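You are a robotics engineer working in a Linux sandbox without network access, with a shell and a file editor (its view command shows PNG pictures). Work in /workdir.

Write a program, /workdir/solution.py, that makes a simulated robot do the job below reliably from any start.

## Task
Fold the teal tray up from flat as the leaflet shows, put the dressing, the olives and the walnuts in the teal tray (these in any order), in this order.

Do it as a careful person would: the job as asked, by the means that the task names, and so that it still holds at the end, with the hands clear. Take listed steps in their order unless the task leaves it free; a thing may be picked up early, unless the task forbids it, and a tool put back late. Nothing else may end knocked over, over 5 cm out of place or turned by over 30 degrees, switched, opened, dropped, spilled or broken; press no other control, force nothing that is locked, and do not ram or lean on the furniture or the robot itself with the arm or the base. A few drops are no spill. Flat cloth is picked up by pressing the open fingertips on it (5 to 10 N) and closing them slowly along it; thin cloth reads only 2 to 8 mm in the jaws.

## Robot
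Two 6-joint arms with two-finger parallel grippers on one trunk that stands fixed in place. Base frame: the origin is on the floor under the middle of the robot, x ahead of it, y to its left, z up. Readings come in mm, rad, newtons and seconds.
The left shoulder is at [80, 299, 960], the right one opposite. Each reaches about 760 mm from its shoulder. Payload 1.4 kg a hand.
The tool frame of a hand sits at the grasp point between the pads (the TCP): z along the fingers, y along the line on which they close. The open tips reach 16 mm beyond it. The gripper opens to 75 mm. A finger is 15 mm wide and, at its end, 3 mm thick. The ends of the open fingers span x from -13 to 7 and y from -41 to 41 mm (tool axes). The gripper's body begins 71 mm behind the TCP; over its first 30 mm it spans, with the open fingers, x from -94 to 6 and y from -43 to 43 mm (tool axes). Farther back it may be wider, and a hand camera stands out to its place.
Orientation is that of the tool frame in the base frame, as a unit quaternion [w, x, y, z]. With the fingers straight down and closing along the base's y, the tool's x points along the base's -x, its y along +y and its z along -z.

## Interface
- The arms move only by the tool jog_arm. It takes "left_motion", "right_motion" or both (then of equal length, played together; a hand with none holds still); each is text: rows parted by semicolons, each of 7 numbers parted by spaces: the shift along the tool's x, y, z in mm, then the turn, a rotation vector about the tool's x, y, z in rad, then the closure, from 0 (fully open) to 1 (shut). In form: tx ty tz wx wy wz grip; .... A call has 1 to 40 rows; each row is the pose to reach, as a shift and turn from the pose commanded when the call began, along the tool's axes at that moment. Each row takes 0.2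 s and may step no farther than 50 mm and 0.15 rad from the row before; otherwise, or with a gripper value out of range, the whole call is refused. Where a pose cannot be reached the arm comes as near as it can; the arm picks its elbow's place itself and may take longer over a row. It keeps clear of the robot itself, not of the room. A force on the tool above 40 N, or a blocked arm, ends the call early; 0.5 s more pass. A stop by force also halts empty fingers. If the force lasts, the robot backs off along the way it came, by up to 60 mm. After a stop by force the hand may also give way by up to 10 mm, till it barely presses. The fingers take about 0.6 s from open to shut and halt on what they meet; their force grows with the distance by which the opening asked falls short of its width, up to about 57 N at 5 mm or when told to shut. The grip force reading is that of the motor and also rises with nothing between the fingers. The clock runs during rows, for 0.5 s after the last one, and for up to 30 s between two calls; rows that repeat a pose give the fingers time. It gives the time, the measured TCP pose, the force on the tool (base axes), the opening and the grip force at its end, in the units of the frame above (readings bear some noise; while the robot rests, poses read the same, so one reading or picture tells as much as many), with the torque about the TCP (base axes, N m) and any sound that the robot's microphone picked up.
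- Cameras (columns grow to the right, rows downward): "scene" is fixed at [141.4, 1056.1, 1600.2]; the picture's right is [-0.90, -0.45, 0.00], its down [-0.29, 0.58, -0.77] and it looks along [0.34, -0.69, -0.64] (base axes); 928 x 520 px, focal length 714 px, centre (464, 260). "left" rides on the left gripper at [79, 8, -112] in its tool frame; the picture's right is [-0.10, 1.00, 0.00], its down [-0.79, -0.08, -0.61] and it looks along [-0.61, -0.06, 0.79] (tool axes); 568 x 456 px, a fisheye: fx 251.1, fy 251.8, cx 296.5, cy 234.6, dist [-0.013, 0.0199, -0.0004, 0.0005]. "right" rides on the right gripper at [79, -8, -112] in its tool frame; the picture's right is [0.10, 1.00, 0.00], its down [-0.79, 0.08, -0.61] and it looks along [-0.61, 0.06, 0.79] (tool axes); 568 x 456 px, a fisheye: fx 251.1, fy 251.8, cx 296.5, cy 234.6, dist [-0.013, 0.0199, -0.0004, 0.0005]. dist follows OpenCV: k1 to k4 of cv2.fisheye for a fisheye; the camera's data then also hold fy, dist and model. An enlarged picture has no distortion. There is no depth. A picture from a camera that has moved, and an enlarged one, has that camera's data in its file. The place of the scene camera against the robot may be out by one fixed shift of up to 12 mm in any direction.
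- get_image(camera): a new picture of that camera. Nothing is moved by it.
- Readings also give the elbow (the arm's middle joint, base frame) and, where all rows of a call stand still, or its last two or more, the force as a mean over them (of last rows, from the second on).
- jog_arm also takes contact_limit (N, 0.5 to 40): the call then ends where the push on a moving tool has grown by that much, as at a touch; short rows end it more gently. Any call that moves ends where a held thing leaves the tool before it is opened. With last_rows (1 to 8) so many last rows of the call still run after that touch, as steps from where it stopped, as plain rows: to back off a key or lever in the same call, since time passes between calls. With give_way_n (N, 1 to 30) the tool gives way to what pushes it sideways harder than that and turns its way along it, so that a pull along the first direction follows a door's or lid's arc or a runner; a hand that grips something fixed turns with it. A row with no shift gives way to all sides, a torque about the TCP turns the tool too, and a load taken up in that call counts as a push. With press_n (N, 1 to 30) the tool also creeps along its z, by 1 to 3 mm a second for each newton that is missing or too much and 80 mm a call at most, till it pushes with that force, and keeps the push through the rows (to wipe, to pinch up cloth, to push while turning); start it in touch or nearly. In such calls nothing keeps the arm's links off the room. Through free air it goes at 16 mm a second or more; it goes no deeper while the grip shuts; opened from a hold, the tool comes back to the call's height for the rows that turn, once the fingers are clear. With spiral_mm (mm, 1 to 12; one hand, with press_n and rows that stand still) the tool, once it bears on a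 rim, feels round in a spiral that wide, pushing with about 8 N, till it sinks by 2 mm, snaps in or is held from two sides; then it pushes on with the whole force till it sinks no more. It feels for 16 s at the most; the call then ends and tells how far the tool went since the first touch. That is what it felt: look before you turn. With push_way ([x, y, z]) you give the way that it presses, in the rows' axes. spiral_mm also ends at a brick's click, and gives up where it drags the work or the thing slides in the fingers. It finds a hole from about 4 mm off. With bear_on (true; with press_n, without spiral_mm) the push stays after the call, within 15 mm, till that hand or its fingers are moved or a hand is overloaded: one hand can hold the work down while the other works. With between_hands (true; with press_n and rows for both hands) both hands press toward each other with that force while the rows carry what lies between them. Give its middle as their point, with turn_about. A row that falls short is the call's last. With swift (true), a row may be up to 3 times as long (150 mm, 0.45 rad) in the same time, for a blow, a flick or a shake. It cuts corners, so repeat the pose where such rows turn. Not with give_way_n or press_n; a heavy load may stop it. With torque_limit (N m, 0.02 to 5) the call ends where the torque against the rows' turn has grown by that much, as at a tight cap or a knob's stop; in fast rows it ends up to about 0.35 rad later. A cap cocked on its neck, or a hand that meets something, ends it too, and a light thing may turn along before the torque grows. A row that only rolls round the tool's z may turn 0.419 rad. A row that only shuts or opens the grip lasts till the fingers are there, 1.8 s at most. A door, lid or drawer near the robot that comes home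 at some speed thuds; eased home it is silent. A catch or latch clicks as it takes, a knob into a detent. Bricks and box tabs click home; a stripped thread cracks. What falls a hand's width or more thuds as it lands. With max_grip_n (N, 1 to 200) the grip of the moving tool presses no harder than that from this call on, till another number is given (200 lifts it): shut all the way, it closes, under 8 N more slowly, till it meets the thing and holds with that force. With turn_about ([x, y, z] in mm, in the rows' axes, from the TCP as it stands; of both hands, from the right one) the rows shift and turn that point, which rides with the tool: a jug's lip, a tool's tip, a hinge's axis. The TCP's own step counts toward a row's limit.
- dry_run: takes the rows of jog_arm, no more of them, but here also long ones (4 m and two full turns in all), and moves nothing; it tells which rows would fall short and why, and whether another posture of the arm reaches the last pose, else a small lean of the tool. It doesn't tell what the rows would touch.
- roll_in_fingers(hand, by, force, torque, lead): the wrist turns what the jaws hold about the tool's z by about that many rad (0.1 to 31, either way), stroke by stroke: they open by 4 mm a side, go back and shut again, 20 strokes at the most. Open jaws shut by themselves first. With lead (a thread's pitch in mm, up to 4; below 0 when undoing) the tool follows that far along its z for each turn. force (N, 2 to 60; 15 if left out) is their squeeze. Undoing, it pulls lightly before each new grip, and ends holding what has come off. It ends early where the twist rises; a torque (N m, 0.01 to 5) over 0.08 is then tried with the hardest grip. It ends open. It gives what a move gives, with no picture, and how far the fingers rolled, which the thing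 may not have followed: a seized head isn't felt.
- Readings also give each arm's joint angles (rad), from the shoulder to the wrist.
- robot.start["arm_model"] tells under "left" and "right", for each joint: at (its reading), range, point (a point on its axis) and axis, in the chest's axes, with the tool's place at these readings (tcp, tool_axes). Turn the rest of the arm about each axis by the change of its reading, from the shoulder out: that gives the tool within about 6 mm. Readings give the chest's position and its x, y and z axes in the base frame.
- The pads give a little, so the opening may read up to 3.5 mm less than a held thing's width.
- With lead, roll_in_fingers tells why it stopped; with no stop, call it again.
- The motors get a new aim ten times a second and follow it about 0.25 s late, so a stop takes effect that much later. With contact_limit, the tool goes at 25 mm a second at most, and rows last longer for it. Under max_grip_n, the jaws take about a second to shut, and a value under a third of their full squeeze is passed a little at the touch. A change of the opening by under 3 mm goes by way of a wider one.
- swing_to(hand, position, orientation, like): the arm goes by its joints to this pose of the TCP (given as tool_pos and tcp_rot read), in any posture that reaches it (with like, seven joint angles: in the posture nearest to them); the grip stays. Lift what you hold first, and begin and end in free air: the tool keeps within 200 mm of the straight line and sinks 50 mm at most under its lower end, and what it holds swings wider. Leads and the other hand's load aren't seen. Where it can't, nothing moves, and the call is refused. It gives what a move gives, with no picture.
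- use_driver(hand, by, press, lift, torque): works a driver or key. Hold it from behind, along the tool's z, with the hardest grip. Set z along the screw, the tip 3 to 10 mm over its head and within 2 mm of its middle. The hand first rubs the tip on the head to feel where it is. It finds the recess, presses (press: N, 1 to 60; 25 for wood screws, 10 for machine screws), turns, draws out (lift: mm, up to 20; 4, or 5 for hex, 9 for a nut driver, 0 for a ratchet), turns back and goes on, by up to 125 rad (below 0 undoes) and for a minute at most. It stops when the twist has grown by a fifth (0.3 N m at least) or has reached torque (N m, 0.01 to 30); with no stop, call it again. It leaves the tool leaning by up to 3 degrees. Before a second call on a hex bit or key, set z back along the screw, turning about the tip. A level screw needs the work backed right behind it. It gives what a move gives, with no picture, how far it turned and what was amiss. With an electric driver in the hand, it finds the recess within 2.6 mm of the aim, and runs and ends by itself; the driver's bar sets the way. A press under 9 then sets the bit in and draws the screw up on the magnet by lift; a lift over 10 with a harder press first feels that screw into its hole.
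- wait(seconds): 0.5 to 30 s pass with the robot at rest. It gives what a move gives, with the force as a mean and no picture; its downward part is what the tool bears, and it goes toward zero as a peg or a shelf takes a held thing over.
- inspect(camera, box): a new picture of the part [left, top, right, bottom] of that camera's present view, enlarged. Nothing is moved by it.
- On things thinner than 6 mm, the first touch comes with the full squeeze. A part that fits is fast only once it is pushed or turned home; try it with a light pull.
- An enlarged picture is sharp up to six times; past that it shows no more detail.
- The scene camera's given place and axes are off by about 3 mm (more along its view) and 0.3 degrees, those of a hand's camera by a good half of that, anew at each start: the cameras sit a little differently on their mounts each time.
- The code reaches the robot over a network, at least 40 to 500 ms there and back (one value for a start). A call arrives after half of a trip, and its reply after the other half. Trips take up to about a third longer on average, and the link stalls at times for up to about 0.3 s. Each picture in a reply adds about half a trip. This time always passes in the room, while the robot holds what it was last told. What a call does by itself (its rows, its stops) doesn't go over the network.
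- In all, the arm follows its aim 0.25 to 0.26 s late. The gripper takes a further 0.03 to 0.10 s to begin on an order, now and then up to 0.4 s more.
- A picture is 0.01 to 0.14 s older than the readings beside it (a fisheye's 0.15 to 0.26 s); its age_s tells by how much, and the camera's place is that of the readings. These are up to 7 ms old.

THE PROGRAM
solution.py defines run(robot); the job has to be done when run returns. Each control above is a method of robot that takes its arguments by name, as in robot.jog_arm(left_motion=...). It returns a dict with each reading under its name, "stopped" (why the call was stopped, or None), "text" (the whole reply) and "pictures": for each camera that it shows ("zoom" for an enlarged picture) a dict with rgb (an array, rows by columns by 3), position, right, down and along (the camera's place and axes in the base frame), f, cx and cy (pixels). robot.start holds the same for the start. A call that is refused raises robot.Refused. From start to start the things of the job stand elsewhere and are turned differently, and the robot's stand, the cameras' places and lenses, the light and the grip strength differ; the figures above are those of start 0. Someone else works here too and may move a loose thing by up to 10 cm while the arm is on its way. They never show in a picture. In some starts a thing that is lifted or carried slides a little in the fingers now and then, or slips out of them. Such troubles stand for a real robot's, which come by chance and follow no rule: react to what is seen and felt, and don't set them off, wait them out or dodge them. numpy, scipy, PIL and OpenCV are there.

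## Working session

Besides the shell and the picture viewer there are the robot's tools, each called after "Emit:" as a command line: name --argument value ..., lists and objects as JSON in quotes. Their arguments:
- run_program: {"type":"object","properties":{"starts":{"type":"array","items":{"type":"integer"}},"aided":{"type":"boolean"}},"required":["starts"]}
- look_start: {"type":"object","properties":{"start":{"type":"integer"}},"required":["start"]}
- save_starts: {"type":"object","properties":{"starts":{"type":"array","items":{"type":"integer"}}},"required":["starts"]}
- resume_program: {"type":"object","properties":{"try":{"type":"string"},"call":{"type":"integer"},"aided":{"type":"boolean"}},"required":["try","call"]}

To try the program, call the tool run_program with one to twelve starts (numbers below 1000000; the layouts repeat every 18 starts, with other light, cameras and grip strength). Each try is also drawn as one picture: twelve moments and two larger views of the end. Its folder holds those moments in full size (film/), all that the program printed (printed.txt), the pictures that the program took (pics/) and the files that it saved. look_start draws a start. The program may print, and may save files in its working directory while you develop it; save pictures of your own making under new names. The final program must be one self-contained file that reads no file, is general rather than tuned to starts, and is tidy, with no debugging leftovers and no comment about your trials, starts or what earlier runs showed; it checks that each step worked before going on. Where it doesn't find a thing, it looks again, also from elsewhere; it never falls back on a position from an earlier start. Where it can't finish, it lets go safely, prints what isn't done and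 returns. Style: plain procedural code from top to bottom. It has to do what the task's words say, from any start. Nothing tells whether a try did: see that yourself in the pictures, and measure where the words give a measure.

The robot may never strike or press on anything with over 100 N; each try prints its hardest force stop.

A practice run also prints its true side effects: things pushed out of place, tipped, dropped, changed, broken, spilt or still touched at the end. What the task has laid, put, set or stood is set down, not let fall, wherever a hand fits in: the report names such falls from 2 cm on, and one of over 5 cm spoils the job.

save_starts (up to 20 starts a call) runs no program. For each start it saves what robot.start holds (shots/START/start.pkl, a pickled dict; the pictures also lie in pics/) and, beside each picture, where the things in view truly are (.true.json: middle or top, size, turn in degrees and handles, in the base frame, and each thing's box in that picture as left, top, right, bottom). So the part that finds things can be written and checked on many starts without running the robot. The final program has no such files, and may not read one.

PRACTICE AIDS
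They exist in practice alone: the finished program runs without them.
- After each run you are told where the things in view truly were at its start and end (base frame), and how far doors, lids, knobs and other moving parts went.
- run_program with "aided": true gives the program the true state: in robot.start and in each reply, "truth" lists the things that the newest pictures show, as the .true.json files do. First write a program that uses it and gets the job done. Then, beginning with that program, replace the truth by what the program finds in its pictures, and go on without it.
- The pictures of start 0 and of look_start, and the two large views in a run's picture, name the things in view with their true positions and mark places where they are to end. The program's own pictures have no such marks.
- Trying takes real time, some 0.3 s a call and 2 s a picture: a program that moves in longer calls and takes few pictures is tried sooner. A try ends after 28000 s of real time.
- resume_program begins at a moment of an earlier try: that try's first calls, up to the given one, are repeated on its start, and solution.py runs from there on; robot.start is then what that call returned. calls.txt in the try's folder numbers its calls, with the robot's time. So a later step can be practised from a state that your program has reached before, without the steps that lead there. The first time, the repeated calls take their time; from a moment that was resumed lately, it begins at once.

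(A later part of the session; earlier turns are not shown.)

```bash
cd /workdir/src; wc -l *.py; cat p0*.py
```

```text
   64 dbg.py
   17 mkr.py
    8 off.py
  303 p0.py
  384 p1.py
  313 p2.py
  184 p3.py
  104 p4.py
   37 p9.py
   29 t_ear.py
   11 t_edge.py
   15 t_held.py
   16 t_jar.py
   13 t_jar2.py
   14 t_jar3.py
   21 t_level.py
   23 t_lid.py
    9 t_look.py
   13 t_start.py
   11 t_tip.py
   24 vl.py
   28 x1.py
 1641 total
"""Fold the teal tray up from its flat blank, then stand the three jars in it.

Lengths are in mm, angles in degrees, forces in N; a pose is a 4 x 4 matrix.
The tray's frame lies on the table under the middle of its floor: u runs along
the tray to the robot's left, v across it toward the robot, z up.  The hands are
soft and not quite where they read, so each keeps its own estimate of that
frame, renewed through its own camera just before it touches anything.
"""
import re
from types import SimpleNamespace

import cv2
import numpy as np
from scipy.ndimage import median_filter
from scipy.optimize import least_squares
from scipy.spatial.transform import Rotation

TABLE = 740.0                       # height of the table top
CARD = 1.5                          # thickness of the card
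JARS = {'dressing': 88, 'olives': 76, 'walnuts': 62}        # their heights
JAR_RADIUS, LID, BOARD = 23.3, 14, 12                       # a lid's depth, the board's thickness
HANDS = ('left', 'right')
OTHER = {'left': 'right', 'right': 'left'}
END = {'left': 1, 'right': -1}      # the sign of u on each hand's side
FAR, NEAR = ('wall', -1), ('wall', 1)
WALLS = [FAR, NEAR]                 # a crease is named by its kind and the signs of its u and v
EARS = [('ear', end, side) for end in (1, -1) for side in (1, -1)]
FLAPS = [(kind, end) for end in (1, -1) for kind in ('outer', 'top', 'inner')]
OUTER = ('outer', 1)                # the first crease of the flap on the left
GRASP = 20                          # how far under its top a jar is held
JOINTS = [0, 1, 3, 4, 5, 6]         # those of the seven readings that move
STIFFNESS = np.array([400, 400, 400, 17, 15, 11]) * 1000.0     # N mm per rad
HEEL = np.array([4, 0, 16.5])       # lowest corner of a leaning fingertip
TIP = np.array([-2.5, 0, 16.5])     # middle of the fingertip's end
HOLD = np.array([0, 0, -3.0])       # where a held jar's axis passes between the pads

S = SimpleNamespace()               # the robot and what is known of the room


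# ---------------------------------------------------------------- geometry

def vec(*values):
    return np.array(values, float)


def cos_sin(degrees):
    return np.cos(np.radians(degrees)), np.sin(np.radians(degrees))


def circle(radius):
    return np.c_[radius * np.stack(cos_sin(np.arange(0, 360, 6)), 1), np.zeros(60)]


def rotation(vector):
    return cv2.Rodrigues(np.array(vector, float))[0]


def rotation_vector(matrix):
    return Rotation.from_matrix(matrix).as_rotvec()


def rot_x(degrees):
    return rotation([np.radians(degrees), 0, 0])


def rot_y(degrees):
    return rotation([0, np.radians(degrees), 0])


def rot_z(degrees):
    return rotation([0, 0, np.radians(degrees)])


def pose(position=(0, 0, 0), axes=np.eye(3)):
    result = np.eye(4)
    result[:3, :3], result[:3, 3] = axes, position
    return result


def inv(matrix):
    return np.linalg.inv(matrix)


def apply(frame, points):
    return np.asarray(points, float) @ frame[:3, :3].T + frame[:3, 3]


def turned_about(point, axes):
    point = np.asarray(point, float)
    return pose(point - axes @ point, axes)


def raised(frame, height):
    return pose([0, 0, height]) @ frame


def on_table(x, y, yaw):
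    return pose([x, y, TABLE], rot_z(yaw))


def yaw_of(frame):
    return np.degrees(np.arctan2(frame[1, 0], frame[0, 0]))


def gap_between(a, b):
    """Distance (mm) and angle (rad) from one pose to another."""
    return (np.linalg.norm(b[:3, 3] - a[:3, 3]),
            np.linalg.norm(rotation_vector(a[:3, :3].T @ b[:3, :3])))


def blend(a, b, part):
    turn = rotation_vector(a[:3, :3].T @ b[:3, :3])
    return pose(a[:3, 3] + (b[:3, 3] - a[:3, 3]) * part, a[:3, :3] @ rotation(turn * part))


def lean(azimuth, tilt):
    """Tool axes with the fingers tilted from straight down toward an azimuth, camera beneath."""
    return rot_z(azimuth) @ rot_y(-tilt) @ np.diag([-1.0, 1.0, -1.0])


def from_end(hand, tilt):
    """Tool axes, in the tray's frame, of a hand that leans in from its own end."""
    return lean(90 + 90 * END[hand], tilt)


def placed(position, axes, point):
    """The tool pose that puts a point of the tool at a position."""
    return pose(np.asarray(position, float) - axes @ point, axes)


# -------------------------------------------------------------------- arms

def read_arm(model, chest):
    axes = np.array(model['axis'])[JOINTS]
    tool_axes = Rotation.from_matrix(np.array(model['tool_axes']).T).as_matrix()
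    return SimpleNamespace(
        at=np.array(model['at'])[JOINTS], limits=np.array(model['range'])[JOINTS],
        points=np.array(model['point'])[JOINTS] + chest,
        axes=axes / np.linalg.norm(axes, axis=1, keepdims=True),
        tool=pose(np.array(model['tcp']) + chest, tool_axes))


def forward(hand, joints):
    """The tool pose at these joint angles, with a point on each joint's axis and its direction."""
    arm, moved, points, axes = S.arm[hand], np.eye(4), [], []
    for point, axis, change in zip(arm.points, arm.axes, joints - arm.at):
        points.append(apply(moved, point))
        axes.append(moved[:3, :3] @ axis)
        moved = turned_about(points[-1], rotation(axes[-1] * change)) @ moved
    return moved @ arm.tool, np.array(points), np.array(axes)


def trued(hand, tool, sign=1):
    """A tool pose as read, turned about its tip by what the hand was seen to be askew; or back."""
    tip = apply(tool, TIP)
    return turned_about(tip, rotation(sign * rot_z(azimuth_to(hand, tip)) @ S.skew[hand])) @ tool


def solve_joints(hand, target):
    """Joint angles for a tool pose, and by how much they miss it."""
    target = trued(hand, target, -1)
    joints = np.array(S.reading[hand + '_joint angles'])[JOINTS]
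    for _ in range(60):
        tool, points, axes = forward(hand, joints)
        error = np.r_[target[:3, 3] - tool[:3, 3],
                      200 * rotation_vector(target[:3, :3] @ tool[:3, :3].T)]
        if np.linalg.norm(error) < 0.05:
            break
        slope = np.r_[np.cross(axes, tool[:3, 3] - points).T, 200 * axes.T]
        change = np.linalg.solve(slope.T @ slope + 25 * np.eye(6), slope.T @ error)
        change *= min(1, 0.4 / np.abs(change).max())
        joints = np.clip(joints + change, *S.arm[hand].limits.T)
    return joints, np.linalg.norm(error)


def in_reach(hand, target, elbow=0.6):
    """Whether the arm gets there with its elbow still bent by so many rad."""
    joints, miss = solve_joints(hand, target)
    return miss < 1 and joints[2] > elbow


def loaded(hand, target, force, point):
    """The command that leaves the soft arm at a pose while a tool point pushes with a force."""
    joints, _ = solve_joints(hand, target)
    tool, points, axes = forward(hand, joints)
    torque = np.cross(axes, apply(tool, point) - points) @ force
    return forward(hand, joints + torque / STIFFNESS)[0] @ inv(tool) @ target


def azimuth_to(hand, position):
    way = np.asarray(position)[:2] - S.arm[hand].points[0, :2]
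    return np.degrees(np.arctan2(way[1], way[0]))


def distance_to(hand, position):
    return np.linalg.norm(np.asarray(position)[:2] - S.arm[hand].points[0, :2])


def lifted(hand, height):
    """The hand's pose raised by a height, and drawn toward the shoulder as far as reach demands."""
    target = raised(S.command[hand], height)
    back = pose([*-10 * vec(*cos_sin(azimuth_to(hand, target[:3, 3]))), 0])
    for _ in range(12):
        if in_reach(hand, target, 0.5):
            break
        target = back @ target
    return target


def took(reply):
    if 'left_tool_pos' in reply:
        S.reading = reply
    S.clicks += 'click' in reply['text']
    note('reply', reply)
    return reply


def as_read(hand):
    w, x, y, z = S.reading[hand + '_tcp_rot']
    return pose(S.reading[hand + '_tool_pos'], Rotation.from_quat([x, y, z, w]).as_matrix())


def measured(hand):
    return trued(hand, as_read(hand))


def finger_gap(hand):
    return S.reading[hand + '_finger_gap']


def dwell(seconds):
    took(S.robot.wait(seconds=seconds))


def play(rows, **options):
    """Send rows of (pose, closure) for one or both hands; False if they were cut short."""
    count, first = len(next(iter(rows.values()))), 0
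    while first < count:
        last = first + 1
        while last < min(count, first + 40) and all(
                gap_between(S.command[hand], rows[hand][last][0])[1] < 1.2 for hand in rows):
            last += 1
        motions = {}
        for hand in rows:
            lines = []
            for target, closure in rows[hand][first:last]:
                change = inv(trued(hand, S.command[hand], -1)) @ trued(hand, target, -1)
                lines.append('%.2f %.2f %.2f %.5f %.5f %.5f %.3f' % (
                    *change[:3, 3], *rotation_vector(change[:3, :3]), closure))
            motions[hand + '_motion'] = '; '.join(lines)
        reply = took(S.robot.jog_arm(**motions, **options))
        short = re.search(r'out of reach.*?row (\d+)', reply['text'])
        for hand in rows:
            row = min(last, first + int(short.group(1))) if short else last
            S.command[hand], S.closure[hand] = rows[hand][row - 1]
        if reply['stopped']:
            S.command = {hand: measured(hand) for hand in HANDS}
            S.stops += 1
        if short or reply['stopped']:
            return False
        first = last
    return True


def move(paths, step=49, hold=0, **options):
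    """Take hands through poses, or (pose, closure) pairs, in rows of at most step mm."""
    rows = {hand: [(S.command[hand], S.closure[hand])] for hand in paths}
    for index in range(max(map(len, paths.values()))):
        legs, count = {}, 1
        for hand, path in paths.items():
            start, goal = rows[hand][-1], path[min(index, len(path) - 1)]
            legs[hand] = start, goal if isinstance(goal, tuple) else (goal, start[1])
            distance, angle = gap_between(start[0], legs[hand][1][0])
            count = max(count, int(np.ceil(max(distance / step, angle / 0.14))))
        for part in np.arange(1, count + 1) / count:
            for hand, (start, goal) in legs.items():
                rows[hand].append((blend(start[0], goal[0], part),
                                   start[1] + (goal[1] - start[1]) * part))
    return play({hand: r[1:] + r[-1:] * hold for hand, r in rows.items()}, **options)


def glide(hand, *path, closure=None, speed=45):
    """A free move through poses that starts softly and ends at rest; speed is in mm a row."""
    path = [S.command[hand], *path]
    gaps = [gap_between(a, b) for a, b in zip(path, path[1:])]
    along = np.cumsum([0] + [max(distance, 330 * angle, 1e-3) for distance, angle in gaps])
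    count, rows = int(np.ceil(along[-1] * 1.5 / speed)) + 1, []
    for part in np.arange(1, count + 1) / count:
        done = along[-1] * part * part * (3 - 2 * part)
        i = min(np.searchsorted(along, done, 'right') - 1, len(gaps) - 1)
        rows.append((blend(path[i], path[i + 1], (done - along[i]) / (along[i + 1] - along[i])),
                     S.closure[hand] if closure is None else closure))
    done = move({hand: rows}, hold=2)
    if gap_between(S.command[hand], measured(hand))[0] > 12:
        note('tip', 'unsettled', hand, TIP)
        dwell(1)
    return done


def set_fingers(hand, closure, hold=2, **options):
    return move({hand: [(S.command[hand], closure)]}, hold=hold, **options)
```

```bash
cd /workdir/src; cat p1*.py
```

```text
# ---------------------------------------------------------- seeing the tray

def hinge(point, axis, degrees):
    return turned_about([*point, CARD / 2], rotation(vec(*axis) * np.radians(degrees)))


def panels(angles):
    """Each panel's pose in the tray's frame at these crease angles, and its outline when flat."""
    result = [(np.eye(4), [(105.3, 46), (-105.3, 46), (-105.3, -46), (105.3, -46)])]
    ear = [(103, 48.3), (141, 48.3), (145, 52.3), (145, 70.5), (120, 85.5), (103, 86.5)]
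    flap = [('outer', [(105.3, 47), (147.4, 47), (147.4, -47), (105.3, -47)]),
            ('top', [(147.4, 44), (152.1, 44), (152.1, -44), (147.4, -44)]),
            ('inner', [(152.1, 44), (192.8, 41), (192.8, -41), (152.1, -44)])]
    for side in (1, -1):
        wall = hinge((0, 46 * side), (side, 0, 0), angles.get(('wall', side), 0))
        result.append((wall, np.multiply([(103, 46), (103, 88), (-103, 88), (-103, 46)], (1, side))))
        for end in (1, -1):
            crease = hinge((103 * end, 0), (0, -end, 0), angles.get(('ear', end, side), 0))
            result.append((wall @ crease, np.multiply(ear, (end, side))))
    for end in (1, -1):
        frame = np.eye(4)
        for name, outline in flap:
            frame = frame @ hinge((outline[0][0] * end, 0), (0, -end, 0), angles.get((name, end), 0))
            result.append((frame, np.multiply(outline, (end, 1))))
    return [(frame, np.array(outline, float)) for frame, outline in result]


def outline_samples():
    """Points round each flat panel, the directions along and out of its edge, and its number."""
    points, along, outward, numbers = [], [], [], []
    for number, (_, outline) in enumerate(panels({})):
        for a, b in zip(outline, np.roll(outline, -1, 0)):
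            length = np.linalg.norm(b - a)
            if length < 6:
                continue
            way = (b - a) / length
            normal = vec(way[1], -way[0])
            normal *= np.sign(normal @ (a - outline.mean(0)))
            for distance in np.linspace(2, length - 2, max(2, int(length / 4))):
                points.append([*(a + way * distance), CARD / 2])
                along.append([*way, 0])
                outward.append([*normal, 0])
                numbers.append(number)
    return np.array(points), np.array(along), np.array(outward), np.array(numbers)


OUTLINE = outline_samples()


def prepare(picture):
    """A picture with its camera's pose and the masks that the searches use."""
    rgb = picture['rgb'].astype(np.float32)
    red, green, blue = cv2.split(cv2.GaussianBlur(rgb, (0, 0), 1.0))
    teal = (green > np.minimum(1.28 * red + 5, red + 40)) & (blue > 0.95 * red + 3) & (blue < 1.08 * green)
    light = ~teal & (green > max(0.3 * np.percentile(green, 90), 0.75 * np.median(np.r_[0, green[teal]])))
    axes = np.stack([picture['right'], picture['down'], picture['along']], 1)
    return SimpleNamespace(
        lens=picture, pose=pose(picture['position'], Rotation.from_matrix(axes).as_matrix()),
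        rgb=cv2.GaussianBlur(rgb, (0, 0), 0.6),
        teal=teal.astype(np.float32), light=light.astype(np.float32))


def take_picture(camera):
    view = prepare(took(S.robot.get_image(camera=camera))['pictures'][camera])
    if camera in HANDS:
        view.pose = measured(camera) @ inv(as_read(camera)) @ view.pose
    return view


def project(view, points):
    x, y, z = np.moveaxis(apply(inv(view.pose), points), -1, 0)
    lens = view.lens
    if lens.get('model') == 'fisheye':
        radius = np.hypot(x, y) + 1e-9
        angle = np.arctan2(radius, z)
        scale = angle * np.polyval([*lens['dist'][::-1], 1], angle ** 2) / radius
    else:
        scale = 1 / np.maximum(z, 1)
    return np.stack([lens['cx'] + lens['f'] * x * scale,
                     lens['cy'] + lens.get('fy', lens['f']) * y * scale], -1)


def sample(image, pixels):
    return cv2.remap(image, pixels.astype(np.float32), None, cv2.INTER_LINEAR)


def silhouette(view, tray, angles):
    mask = np.zeros(view.teal.shape, np.uint8)
    for frame, outline in panels(angles):
        rim = np.linspace(outline, np.roll(outline, -1, 0), 8, endpoint=False, axis=1).reshape(-1, 2)
        for z in (0, CARD):
            pixels = project(view, apply(tray @ frame, np.c_[rim, np.full(len(rim), z)]))
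            cv2.fillPoly(mask, [np.clip(pixels * 16, -3e4, 3e4).astype(np.int32)], 1, shift=4)
    return mask.astype(np.float32)


def panel_points(tray, angles, points, numbers):
    frames = np.array([tray @ frame for frame, _ in panels(angles)])[numbers]
    return np.einsum('nij,nj->ni', frames[:, :3, :3], points) + frames[:, :3, 3]


def match_edges(view, tray, angles, reach):
    """Points on the model's silhouette, each with the teal edge found across it within reach."""
    points, along, outward, numbers = OUTLINE
    world = panel_points(tray, angles, points, numbers)
    pixels = project(view, world)
    along, outward, upward = (project(view, panel_points(tray, angles, points + way, numbers)) - pixels
                              for way in (along, outward, vec(0, 0, 1)))
    normals = np.c_[along[:, 1], -along[:, 0]] / (np.linalg.norm(along, axis=1, keepdims=True) + 1e-9)
    normals *= np.sign((normals * outward).sum(1, keepdims=True))
    face = np.sign((normals * upward).sum(1, keepdims=True)) * CARD / 2
    points, pixels = points + face * [0, 0, 1], pixels + face * upward

    mask = silhouette(view, tray, angles)
    scale = view.lens['f'] / np.linalg.norm(world - view.pose[:3, 3], axis=1)
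    keep = (sample(mask, (pixels - 4 * normals)[None])[0] > 0.5) & (apply(inv(view.pose), world)[:, 2] > 10)
    for distance in (2.5, 4, 6):
        keep &= sample(mask, (pixels + normals * distance * np.maximum(1, 0.8 * scale)[:, None])[None])[0] < 0.01
    points, numbers, pixels, normals = points[keep], numbers[keep], pixels[keep], normals[keep]
    if not keep.any():
        return points, numbers, pixels, normals

    margin = max(3, round(2.5 * np.median(scale[keep])))
    offsets = np.arange(-reach - margin - 2, reach + margin + 2.1)
    lines = pixels[:, None] + offsets[:, None] * normals[:, None]
    teal, colour = sample(view.teal, lines) > 0.5, sample(view.rgb, lines)
    red, green = colour[..., 0], colour[..., 1]
    i = np.arange(margin + 2, len(offsets) - margin - 2)
    inner, outer = i - margin, i + margin
    rise = red[:, outer] - red[:, inner]
    is_edge = (teal[:, inner] & teal[:, inner - 1] & ~teal[:, outer] & ~teal[:, outer + 1]
               & (rise > np.minimum(0.45 * red[:, inner] + 6, 55))
               & (green[:, outer] > 0.8 * green[:, inner]))
    score = np.minimum(red[:, i + 1] - red[:, i - 1], rise) / (red[:, outer] + 1)
    score *= is_edge * (1 - 0.5 * np.abs(offsets[i]) / reach)
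    around, line = i[score.argmax(1), None] + np.arange(-2, 3), np.arange(len(points))[:, None]
    weight = np.maximum(red[line, around + 1] - red[line, around - 1], 0) ** 2 + 1e-6
    pixels = pixels + normals * ((weight * offsets[around]).sum(1) / weight.sum(1))[:, None]
    keep = score.max(1) > 0.08
    return points[keep], numbers[keep], pixels[keep], normals[keep]


def fit_tray(view, guess, angles, free=(), slack=25):
    """Fit the tray's pose, and within some slack the crease angles named in free, to a picture."""
    spread = np.r_[30, 30, 10, 0.08, 0.08, 0.2, [slack] * len(free)]

    def state(x):
        x = x * spread
        return (pose(x[:3]) @ turned_about(guess[:3, 3], rotation(x[3:6])) @ guess,
                {**angles, **{name: angles.get(name, 0) + d for name, d in zip(free, x[6:])}})

    def misses(x):
        return ((project(view, panel_points(*state(x), points, numbers)) - pixels) * normals).sum(1)

    x, unit = np.zeros(len(spread)), np.eye(len(spread))
    for reach in (40, 30, 20, 12, 8, 5, 4, 3):
        points, numbers, pixels, normals = match_edges(view, *state(x), reach)
        if len(points) < 8:
            return SimpleNamespace(tray=guess, angles=angles, edges=0, overlap=0)
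        miss = misses(x)
        slope = np.stack([(misses(x + 1e-3 * way) - miss) / 1e-3 for way in unit], 1)
        change = np.zeros(len(x))
        for width in np.maximum(0.7, reach / vec(1, 2, 4, 5, 5)):
            weight = 1 / (2 * width * (1 + ((miss + slope @ change) / width) ** 2)) ** 2
            normal = slope.T @ (slope * weight[:, None]) + unit
            change = np.linalg.solve(normal, -slope.T @ (weight * miss) - x)
        x = x + change
    tray, fitted = state(x)
    mask = silhouette(view, tray, fitted)
    band = cv2.dilate(mask, np.ones((31, 31), np.uint8)) - mask
    right = (mask * view.teal).sum()
    wrong = (mask * view.light).sum() + (band * view.teal).sum()
    return SimpleNamespace(tray=tray, angles=fitted, edges=int((np.abs(misses(x)) < 1.5).sum()),
                           overlap=right / (right + wrong + 1))


def scan_creases(view, tray, angles, free):
    """The angles with each free crease set where the tray's shape covers teal clearly better, if it does."""
    gain = view.teal - view.light
    for name in free:
        trials = [angles] + [{**angles, name: angle} for angle in range(-60 * (name[0] == 'ear'), 101, 10)]
        scores = np.array([(silhouette(view, tray, trial) * gain).sum() for trial in trials])
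        if scores.max() > scores[0] + 150:
            angles = trials[scores.argmax()]
    return angles


def ear_angle(view, tray, ear):
    """The angle at which an ear's outline lies on edges in the picture, in front of teal or not."""
    points, along, _, numbers = OUTLINE
    keep = (points[:, 0] * ear[1] > 108) & (points[:, 1] * ear[2] > 48)
    shade, scores = np.log(cv2.GaussianBlur(view.rgb, (0, 0), 0.8) + 8), {}
    for angle in range(-45, 121, 5):
        pixels, ahead = (project(view, panel_points(tray, {**S.angles, ear: angle}, places[keep], numbers[keep]))
                         for places in (points, points + along))
        normals = (ahead - pixels)[:, ::-1] * [1, -1]
        normals /= np.linalg.norm(normals, axis=1, keepdims=True) + 1e-9
        lines = sample(shade, pixels[:, None] + np.arange(-4, 5)[:, None] * normals[:, None])
        scores[angle] = np.minimum(np.abs(lines[:, 3:] - lines[:, :-3]).max((1, 2)), 0.4).mean()
    return max(scores, key=scores.get)


def search_tray(view, centre, angles, span, turn):
    """The pose, within a span and a turn of centre, where the tray's shape covers teal best."""
    card = panel_points(np.eye(4), angles, OUTLINE[0] - 6 * OUTLINE[2], OUTLINE[3])[::4]
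    hull = cv2.convexHull(card[:, :2].astype(np.float32))[:, 0]
    ways = np.stack(cos_sin(np.arange(0, 360, 10)), 1)
    ring = np.c_[np.r_[hull + 35 * hull / np.linalg.norm(hull, axis=1, keepdims=True),
                       ways * (np.abs(hull).max(0) + 70)], np.zeros(len(hull) + len(ways))]
    steps = np.arange(-span, span + 1, 15.0)
    places = np.stack(np.meshgrid(steps, steps, 0), -1).reshape(-1, 1, 3)
    gain, best = cv2.GaussianBlur(view.teal - view.light, (0, 0), 3), (-np.inf, centre)
    for yaw in np.arange(-turn, turn + 1, 10):
        inside, outside = (project(view, apply(centre, places + p @ rot_z(yaw).T)) for p in (card, ring))
        score = sample(gain, inside).mean(1) - sample(view.teal, outside).mean(1)
        if score.max() > best[0]:
            best = score.max(), centre @ pose(places[score.argmax(), 0], rot_z(yaw))
    return best[1]


def levelling(view, tray):
    """The correction of a camera's pose that brings the tray it sees flat onto the table."""
    wrist = view.pose[:3, 3]
    turn = turned_about(wrist, rotation(np.cross(tray[:3, 2], [0, 0, 1])))
    return raised(turn, TABLE - apply(turn, tray[:3, 3])[2])


def find_table_edge(view, tray):
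    """The x of the table's front edge, or the nearest x seen if the table runs on past it."""
    x, y = np.meshgrid(np.arange(120, tray[0, 3] - 60, 2), np.arange(-260, 261, 10))
    best, edge = 0.2, None
    for slope in np.arange(-0.1, 0.11, 0.02):
        pixels = project(view, np.stack([x + slope * y, tray[1, 3] + y, TABLE + 0 * x], -1))
        blue = sample(view.rgb[..., 2], pixels)
        seen = (sample(np.ones_like(view.teal), pixels) > 0.99) & (blue > 3)
        step = np.log((blue[:, 8:] + 8) / (blue[:, :-8] + 8)) * seen[:, :-8]
        step = np.convolve(np.median(step, 0), np.ones(5) / 5, 'same')
        if step.max() > best:
            best, edge = step.max(), x[0, step.argmax() + 4]
    return x[0, seen.mean(0).round().argmax()] if edge is None else edge


def at(hand, position, axes, point=HEEL):
    """The tool pose that puts a tool point at a position in the tray's frame."""
    return S.tray[hand] @ placed(position, axes, point)


def pushing(hand, position, axes, force, point=HEEL):
    return loaded(hand, at(hand, position, axes, point), S.tray[hand][:3, :3] @ force, point)


def tip_in_tray(hand, point=HEEL):
    return apply(inv(S.tray[hand]) @ measured(hand), point)


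def holding_jar():
    return S.closure['right'] == 1 and 38 < finger_gap('right') < 54


def mask_held_jar(view):
    """Take what the jar in the right hand covers out of the search for the tray."""
    rim = apply(measured('right'), HOLD) + circle(JAR_RADIUS + 5)
    ends = np.r_[rim + [0, 0, GRASP], rim - [0, 0, JARS[S.held] - GRASP + 6]]
    for image in (view.teal, view.light, view.rgb):
        cv2.fillConvexPoly(image, cv2.convexHull(project(view, ends).astype(np.int32)), 0)


def quality(fit):
    return fit.overlap + fit.edges / 1000


def well_seen(fit, least_overlap=0.9):
    return (fit.edges >= 35 and fit.overlap > least_overlap
            and fit.tray[2, 2] > 0.975 and abs(fit.tray[2, 3] - TABLE) < 35)


def look(hand, free=(), span=0):
    """Renew a hand's estimate of the tray and of the free crease angles; True if it saw them.

    With a span the tray is also searched for that far from where it was thought to be."""
    S.command[hand] = measured(hand)
    view, guesses = take_picture(hand), [S.tray[hand]]
    if holding_jar():
        mask_held_jar(view)
    if span:
        guesses.append(search_tray(view, S.tray[hand], S.angles, span, 40))
    loose, slack = (free, 25) if free else ([name for name in S.angles if S.angles[name]], 3)
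    fit = max((fit_tray(view, guess, S.angles, loose, slack) for guess in guesses), key=quality)
    scanned = scan_creases(view, fit.tray, fit.angles, free)
    if scanned is not fit.angles:
        fit = max(fit, fit_tray(view, fit.tray, scanned, free), key=quality)
    note('look', hand, view, free, fit)
    if not well_seen(fit, 0.6 if holding_jar() else 0.9):
        return False
    tip, tilt = apply(measured(hand), TIP), np.cross(fit.tray[:3, 2], [0, 0, 1])
    S.skew[hand] = S.skew[hand] + rot_z(-azimuth_to(hand, tip)) @ tilt
    S.tray[hand] = turned_about(tip, rotation(tilt)) @ fit.tray
    S.command[hand] = measured(hand)
    S.angles.update({name: fit.angles[name] for name in free})
    return True


def arrive(hand, position, axes, point=HEEL, within=4, closure=None, span=0):
    """Bring a tool point to a position in the tray's frame, correcting by eye."""
    for _ in range(4):
        glide(hand, at(hand, position, axes, point), closure=closure)
        seen = look(hand, span=span)
        if np.linalg.norm(tip_in_tray(hand, point) - position) < within:
            break
    return seen


# ---------------------------------------------------------- seeing the jars

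def lid_blobs(view, name):
    """Outlines of the patches that have a lid's colour, at several degrees of strictness."""
    red, green, blue = cv2.split(view.rgb + 4)
    if name == 'dressing':
        colour, levels = np.minimum(blue / green, blue / red / 1.2), (1.05, 1.2)
    elif name == 'olives':
        colour, levels = red / green * (blue + 5 > 0.45 * green), (1.9, 2.3, 2.7)
    else:
        bright = (red > 0.45 * np.percentile(green, 90)) & (red > 0.97 * green) & (green > 0.55 * red)
        colour, levels = (green - blue) / red * bright, (0.34, 0.39, 0.45, 0.52)
    for level in levels:
        mask = cv2.morphologyEx((colour > level).astype(np.uint8), cv2.MORPH_OPEN, np.ones((3, 3), np.uint8))
        for contour in cv2.findContours(mask, cv2.RETR_EXTERNAL, cv2.CHAIN_APPROX_NONE)[0]:
            hull = cv2.convexHull(contour)
            if cv2.contourArea(contour) > max(60, 0.8 * cv2.contourArea(hull)):
                yield contour[:, 0].astype(float)


def sharpen_outline(view, blob):
    """Shift each point of an outline to where the colour changes fastest; also gives that change."""
    normals = (np.roll(blob, 3, 0) - np.roll(blob, -3, 0)) @ [[0, 1], [-1, 0]]
    normals /= np.linalg.norm(normals, axis=1, keepdims=True) + 1e-9
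    normals *= np.sign((normals * (blob - blob.mean(0))).sum())
    offsets = np.arange(-3, 4.1, 0.5)
    colour = sample(view.rgb, blob[:, None] + offsets[:, None] * normals[:, None])
    change = np.linalg.norm(colour[:, 2:] - colour[:, :-2], axis=2)
    weight = np.maximum(change - 0.6 * change.max(1, keepdims=True), 0) + 1e-6
    shift = median_filter(weight @ offsets[1:-1] / weight.sum(1), 7, mode='wrap')
    return blob + shift[:, None] * normals, np.percentile(change.max(1), 35)


def sight_line(view, pixel):
    x, y = (pixel - [view.lens['cx'], view.lens['cy']]) / view.lens['f']
    radius = np.hypot(x, y) + 1e-9
    z = radius / np.tan(radius) if view.lens.get('model') == 'fisheye' else 1
    return view.pose[:3, :3] @ [x, y, z]


def fit_lid(view, blob, height):
    """The middle of a level lid, near a height, whose outline fits a blob; and the misfit in mm."""
    ways = np.stack(cos_sin(np.arange(0, 360, 15)), 1)
    rim = circle(JAR_RADIUS)
    extent = (blob @ ways.T).max(0)
    eye, line = view.pose[:3, 3], sight_line(view, blob.mean(0))
    start = eye + line * (height - 4 - eye[2]) / min(line[2], -0.05)
    scale = np.linalg.norm(start - eye) / view.lens['f']

    def misses(centre):
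        top, skirt = ((project(view, centre + rim - [0, 0, drop]) @ ways.T).max(0) for drop in (0, LID))
        beyond = extent - np.clip(extent, top, np.maximum(top, skirt))
        return np.r_[beyond, (centre[2] - height) / 8]

    if not 0.4 < np.ptp(blob, axis=0).max() * scale / (2 * JAR_RADIUS) < 2:
        return start, np.inf
    result = least_squares(misses, start, loss='soft_l1', f_scale=0.7)
    return result.x, np.sqrt(np.mean(result.fun ** 2)) * scale


def find_lid(view, name, foot):
    """Where the middle of a jar's lid is, or None if the picture does not show it whole."""
    height, best = foot + JARS[name], (1.5, None)
    for blob in lid_blobs(view, name):
        outline, contrast = sharpen_outline(view, blob)
        centre, misfit = fit_lid(view, outline, height)
        note('lid', name, centre, misfit, contrast)
        if misfit < best[0] and contrast > 10 and abs(centre[2] - height) < 35 and S.edge < centre[0] < 900:
            best = misfit, centre
    return best[1]
```

```bash
cd /workdir/src; cat p2*.py
```

```text
# ------------------------------------------------------------------ survey

def require(condition, failure):
    if not condition:
        raise RuntimeError(failure)


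def find_blank():
    """Find the flat blank and the table's edge through the left hand's camera."""
    for place in (None, (300, 150, 1040), (330, 320, 1040), (330, 0, 1040)):
        if place:
            glide('left', pose(place, lean(0, 10)), closure=0)
        view = take_picture('left')
        fit = fit_tray(view, search_tray(view, on_table(450, 150, 90), {}, 300, 90), {})
        if well_seen(fit):
            correction = levelling(view, fit.tray)
            view.pose, tray = correction @ view.pose, correction @ fit.tray
            S.tray = {hand: on_table(*tray[:2, 3], yaw_of(tray) % 180) for hand in HANDS}
            S.edge = find_table_edge(view, tray)
            return
    raise RuntimeError('the blank was not found')


def survey_jars():
    """Look from one place after another for the lids of the waiting jars; one in the tray waits no more."""
    found, names = {}, list(S.waiting)
    for y, azimuth, tilt in ((-200, 5, 22), (-230, 5, 42), (-350, 0, 15), (-100, 25, 25), (50, 35, 15), (None,) * 3):
        if all(name in found for name in names):
            break
        if y is not None:
            glide('right', pose([330, y, 1060], lean(azimuth, tilt)), closure=0)
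        view = take_picture('scene' if y is None else 'right')
        fit = max((fit_tray(view, guess, S.angles) for guess in
                   (S.tray['right'], search_tray(view, S.tray['right'], S.angles, 120, 30))), key=quality)
        note('look', 'right', view, (), fit)
        tray = S.tray['right']
        if y is not None and well_seen(fit, 0.3 if S.folded else 0.9):       # jars may hide part of it
            correction = levelling(view, fit.tray)
            view.pose, tray = correction @ view.pose, correction @ fit.tray
            if gap_between(S.tray['right'], tray)[0] > 50:
                S.tray['right'] = tray
        for name in names:
            lid = None if name in found else find_lid(view, name, TABLE + BOARD)
            if lid is not None:
                found[name], (u, v, z) = lid, apply(inv(tray), lid)
                if S.folded and abs(u) < 100 and abs(v) < 45 and abs(z - JARS[name]) < 25:
                    S.waiting.remove(name)
        note('survey', view, found)
    return found


def park_right():
    for _ in range(3):
        S.command['right'] = measured('right')
        height = max(0, 920 - S.command['right'][2, 3])
        if glide('right', lifted('right', height / 2), lifted('right', height), pose([300, -170, 990], lean(35, 20))):
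            return


def clear_of_jars(x, jars):
    """The y at which the blank, and the right hand at work on it, keep clear of the jars."""
    beside = [lid[1] + 275 - max(0, abs(lid[0] - x) - 90) for lid in jars.values()]
    return min(max([140, *beside]), 200, 560 - 0.85 * x)


def rest_pose(hand):
    """Over the hand's own end of the tray, from where its camera sees all the panels."""
    return at(hand, [END[hand] * 70, 0, 85], from_end(hand, 36))


def watch(hand, free=()):
    """Go to the rest pose and find the tray again, wherever it has got to."""
    for height in (0, 70, 150):
        goal = raised(rest_pose(hand), height)
        over = raised(goal, 70 * (gap_between(S.command[hand], goal)[0] > 160))
        glide(hand, lifted(hand, max(0, (over - S.command[hand])[2, 3])), over, goal, closure=1)
        before = S.tray[hand]
        if look(hand, free, span=150):
            if gap_between(before, S.tray[hand])[0] > 30:
                S.tray[OTHER[hand]] = S.tray[hand]
            return
    raise RuntimeError('the tray was lost from sight')


# --------------------------------------------------------- sliding the blank

def hover(hand, u, height, travel=(0, 0, 0)):
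    """Bring shut fingers over a spot on the blank's middle line, no more tilted than reach demands.

    Close to the shoulder the hand is turned so that its camera stands out to the side."""
    spot = apply(S.tray[hand], [u, 0, 0])
    nearest = min(distance_to(hand, spot), distance_to(hand, spot + travel))
    azimuth = azimuth_to(hand, spot) - END[hand] * np.interp(nearest, (200, 310), (70, 0))
    for tilt in range(5, 56, 5):
        axes = lean(azimuth, tilt)
        if all(in_reach(hand, placed(spot + way, axes, HEEL), 0.9) for way in (travel, [0, 0, height])):
            break
    return arrive(hand, [u, 0, height], rot_z(-yaw_of(S.tray[hand])) @ axes,
                  within=4 + height / 4, closure=1, span=150)


def drag(spots, shift, turn):
    """Press fingertips on the flat blank, each at its u, and slide it by a shift and a turn."""
    ways, pulls, touch = {}, {}, {}
    parts = np.linspace(0, 1, int(max(np.linalg.norm(shift) / 10, abs(turn) / 3)) + 3)

    def pressing(hand, way, pull, down=12):
        return loaded(hand, pose(way) @ touch[hand], pull - vec(0, 0, down), HEEL)

    for hand, u in spots.items():
        arm = u * S.tray[hand][:3, 0] * [1, 1, 0]
        way = np.array([shift * part + rot_z(turn * part) @ arm - arm for part in parts])
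        steps = np.gradient(way, axis=0)
        steps /= np.linalg.norm(steps, axis=1, keepdims=True) + 0.2
        ways[hand], pulls[hand] = way + 7 * steps * parts[:, None], 7 * steps
        if not (hover(hand, u, 110, way[-1]) and hover(hand, u, 15, way[-1])):
            return
        touch[hand] = raised(S.command[hand], CARD - tip_in_tray(hand)[2])
    going = (move({hand: [pressing(hand, 0, 0, down) for down in (0, 4, 8, 12)] for hand in spots}, step=6)
             and move({hand: [pressing(hand, *row) for row in zip(ways[hand], pulls[hand])] for hand in spots},
                      step=12, press_n=15))
    aims = {hand: ways[hand][-1] for hand in spots}
    for _ in range(3):
        short = {hand: (apply(touch[hand], HEEL) + ways[hand][-1] - apply(measured(hand), HEEL)) * [1, 1, 0]
                 for hand in spots}
        note('short', short, [S.reading[h + '_wrist_force'] for h in spots])
        if not (going and 6 < max(map(np.linalg.norm, short.values())) < 40):
            break
        aims = {hand: aims[hand] + short[hand] for hand in spots}
        going = move({hand: [pressing(hand, aims[hand], pulls[hand][-1])] for hand in spots}, step=5, press_n=15)
    move({hand: [placed(apply(measured(hand), HEEL) + [0, 0, z], touch[hand][:3, :3], HEEL) for z in (8, 25, 90)]
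          for hand in spots}, step=20)
    for hand, tray in S.tray.items():
        S.tray[hand] = pose(shift) @ turned_about(tray[:3, 3], rot_z(turn)) @ tray


def slide_blank(goal):
    """Bring the flat blank to where both hands can work on it."""
    for attempt in range(12):
        require(hover('left', 0, 110) or hover('left', 0, 220), 'the blank was lost from sight')
        tray = S.tray['right'] = S.tray['left']
        shift, turn = (goal - tray)[:3, 3] * [1, 1, 0], yaw_of(goal) - yaw_of(tray)
        note('slide', shift, turn)
        leeway = 1 + max(0, attempt - 2) / 6
        if np.linalg.norm(shift) < 12 * leeway and abs(turn) < 6 * leeway:
            for hand in HANDS:
                watch(hand)
            return
        room = vec(max(0, S.edge + 35 + 125 * abs(tray[0, 0]) - goal[0, 3]), 0, 0)
        if abs(turn) < 6 * leeway or np.linalg.norm(shift + room) > 45:
            drag({'left': 0}, shift + room, 0)
        else:
            drag({'left': 125, 'right': -125}, shift, turn)
            park_right()
    raise RuntimeError('the blank could not be slid into reach')


# ---------------------------------------------------------- the long walls

def press_down(hand, spot, axes, force, outward):
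    """The rows that bring a fingertip down on the card and make it bear on it, less after force stops."""
    force = max(force - 4 * S.stops, 0.75 * force)
    return [at(hand, [*spot, CARD], axes)] + [
        pushing(hand, [*spot, CARD], axes, vec(0, outward, -force) * part) for part in (0.3, 0.65, 1)]


def lift_off(hand, spot, axes, height):
    move({hand: [at(hand, [*spot, z], axes) for z in (CARD, 8, height)]}, step=20)


def crease_wall(wall):
    """One hand holds a long wall flat; the other swings the rest of the blank up from its far rim.

    A rim that lies on the table is lifted by the friction of the outer finger's pad."""
    side = -wall[1]
    lifter, holder = ('right', 'left') if side > 0 else ('left', 'right')
    tilt, u, spot = (14, -70, (0, -64)) if side > 0 else (20, 80, (-18, 64))
    holding, held = from_end(holder, 36), max(0, S.angles[wall] - 2)
    rim = 92 * vec(*cos_sin(held)) + 42 * vec(*cos_sin(max(0, S.angles['wall', side]) + held))
    radius, slope = np.linalg.norm(rim), np.degrees(np.arctan2(rim[1], rim[0]))
    flat = rim[1] < 14
    low = 0 if flat else rim[1] - 12
    v = rim[0] - 46 + (rim[1] - low) * 0.2
    for tilt in range(tilt, 33, 3):
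        axes = rot_z(14 * flat) @ rot_x(-4 * side * flat) @ from_end(lifter, tilt)
        if in_reach(lifter, at(lifter, [u, 0, 120], axes)):
            break
    clear = 5 + min(S.attempt, 3)
    inward = 9 if rim[1] < 6 else 6

    def finger(gap=56):
        point = HEEL + [0, (gap / 2 if flat else -2.2) * side * np.sign(axes[1, 1]), 0]
        return point, 1 - gap / 75 * flat

    def at_rim(out, z, share, down):
        force = vec(0, -side * inward * share, -down * flat)
        return pushing(lifter, [u, side * (v + out), low + z], axes, force, point)

    def swung(angle, share=1):
        c, s = cos_sin(angle + slope)
        point, closure = finger(np.interp(angle, (15, 42), (56, 10)))
        return pushing(lifter, [u, side * (radius * c - 46), radius * s - rim[1] + low + sunk], axes,
                       vec(0, -side * inward * share, 0), point), closure

    point, closure = finger()
    glide(lifter, at(lifter, [u, side * 105, 55], axes, point), closure=closure)
    arrive(holder, [*spot, 45], holding, within=30, closure=1, span=150)
    arrive(holder, [*spot, 8 + held / 2], holding, within=3)
    look(lifter, span=45)
    arrive(lifter, [u, side * (v + clear if held < 1 else 96), low + 5], axes, point, within=1.5)
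    move({holder: press_down(holder, spot, holding, 30, 5 * side),
          lifter: [S.command[lifter], at_rim(clear, 3, 0, 0), at_rim(clear, 0, 0, 0), at_rim(clear, 0, 0, 10)]})
    sunk = np.clip(tip_in_tray(lifter, point)[2], -4, 3) if flat else 0
    nudges = [(0.6, 7), (1, 7), (1.4, 7), (1.4, 7), (1, 10), (0.6, 14), (0.6, 14), (1, 11)]
    move({lifter: [at_rim(0, sunk, share, down) for share, down in nudges]})
    note('tip', 'push', lifter, point)
    arc = [angle for angle in (0.7, 2, 4, 6.5, 9, 12, 15, *range(18, 62, 4)) if angle + slope < 62]
    move({lifter: [at_rim(0, sunk, 1, down) for down in (8, 5, 3, 1)] + [swung(angle) for angle in arc]})
    dwell(4)
    note('tip', 'top', lifter, finger(10)[0])
    move({lifter: [swung(52 - slope, 0.5), swung(42 - slope, 0), at(lifter, [u, side * 105, 55], axes)]})
    lift_off(holder, spot, holding, 50)
    glide(holder, rest_pose(holder))
    S.angles[wall] = max(S.angles[wall], 20)
    glide(lifter, lifted(lifter, 25), rest_pose(lifter), closure=1)
    watch('left', WALLS)


def raise_wall(wall):
    """One hand holds the floor down; the other pushes a creased wall up and well past upright."""
    side = wall[1]
    pusher, holder = ('right', 'left') if side > 0 else ('left', 'right')
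    ramp, u, spot = 20 * (side > 0), -55 * side, (20 * side, -16 * side)
    axes, holding = rot_x(-ramp) @ from_end(pusher, 40), from_end(holder, 39)
    point = HEEL + [0, -2.2 * side * np.sign(axes[1, 1]), 0]

    def push(v, z, inward, down=0):
        return pushing(pusher, [u, side * v, z], axes, vec(0, -side * inward, -down), point)

    def contact(angle):
        c, s = cos_sin(max(angle, 5))
        z = max(42 * s - np.interp(angle, (start, start + 15, 70, 85), (15, 10, 10, 14)), 5)
        return 46 + 42 * c + (42 * s - z) * max(np.tan(np.radians(12 - ramp)), -c / s) + s, z

    def reached():
        return side * tip_in_tray(pusher, point)[1]

    glide(pusher, at(pusher, [u - 20 * side, side * 105, 65], axes, point), closure=1)
    arrive(holder, [*spot, 60], holding, within=5, closure=1, span=150)
    move({holder: [at(holder, [*spot, z], holding) for z in (50, 30, 12, 5)]
          + press_down(holder, spot, holding, 26, 4 * side)})
    note('tip', 'press', holder, HEEL)
    look(pusher, [wall], span=45)
    start = min(S.angles[wall], 65)
    v, z = contact(start)
    arrive(pusher, [u, side * (v + 6), z], axes, point, within=3)
    move({pusher: [push(v, z, force) for force in (2, 4, 6)]
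          + [push(*contact(angle), 8.5) for angle in np.arange(start, 86, 3)]})
    note('tip', '80', pusher, point)
    if reached() < 60:
        move({pusher: [push(44, 26, 6), push(40, 25, 6, 1), push(36, 24, 6, 1), push(32, 23, 6, 2),
                       push(28, 22, 5.5, 3), push(24, 21, 4.5, 3)]}, hold=1)
        v, z = 24, 21
        for _ in range(7):
            past, height = 46 - reached(), tip_in_tray(pusher, point)[2]
            note('tip', 'over', pusher, point)
            if height < 0.68 * past:
                break
            if past < 19:
                v -= min(23 - past, 7)
            else:
                z = max(z - min(height - 0.58 * past, 8), 5)
            move({pusher: [push(v, z, 4.5, 3 if z == 21 else 6)]}, step=2, hold=1)
        dwell(7)
        note('tip', 'top', pusher, point)
        move({pusher: [push(28, 21, 3, 2), push(38, 22, 2), push(50, 24, 0)]}, step=25)
        S.angles[wall] = 82
    move({pusher: [at(pusher, [u, side * 75, 32], axes, point),
                   at(pusher, [u - 10 * side, side * 75, 65], axes, point)]}, step=25)
    lift_off(holder, spot, holding, 65)
    glide(holder, rest_pose(holder))
    glide(pusher, rest_pose(pusher))
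    watch('left', WALLS + [('ear', 1, side)])
    S.angles['ear', -1, side] = S.angles['ear', 1, side]        # the floor bends both ears back alike


def repeat_until(name, angle, step, *arguments):
    """Do a step until the crease it works on is seen to rest at the angle or more."""
    for S.attempt in range(8):
        if S.angles[name] >= angle:
            return
        step(*arguments)
        note('step', step.__name__, name)
    require(S.angles[name] >= angle, 'the %s did not stay bent' % name[0])


def at_station(station, step, wall):
    """Do a step on a wall, after sliding the blank back into reach if it has strayed."""
    distance, angle = gap_between(S.tray['left'], station)
    stretch = distance_to('right', S.tray['left'][:3, 3]) - max(590, distance_to('right', station[:3, 3]))
    if distance > 50 or angle > 0.3 or stretch > 15:
        park_right()
        slide_blank(station)
    step(wall)


def fold_long_walls(station):
    slide_blank(station)
    for step, angle in ((crease_wall, 16), (raise_wall, 78)):
        for wall in WALLS:
            repeat_until(wall, angle, at_station, station, step, wall)
```

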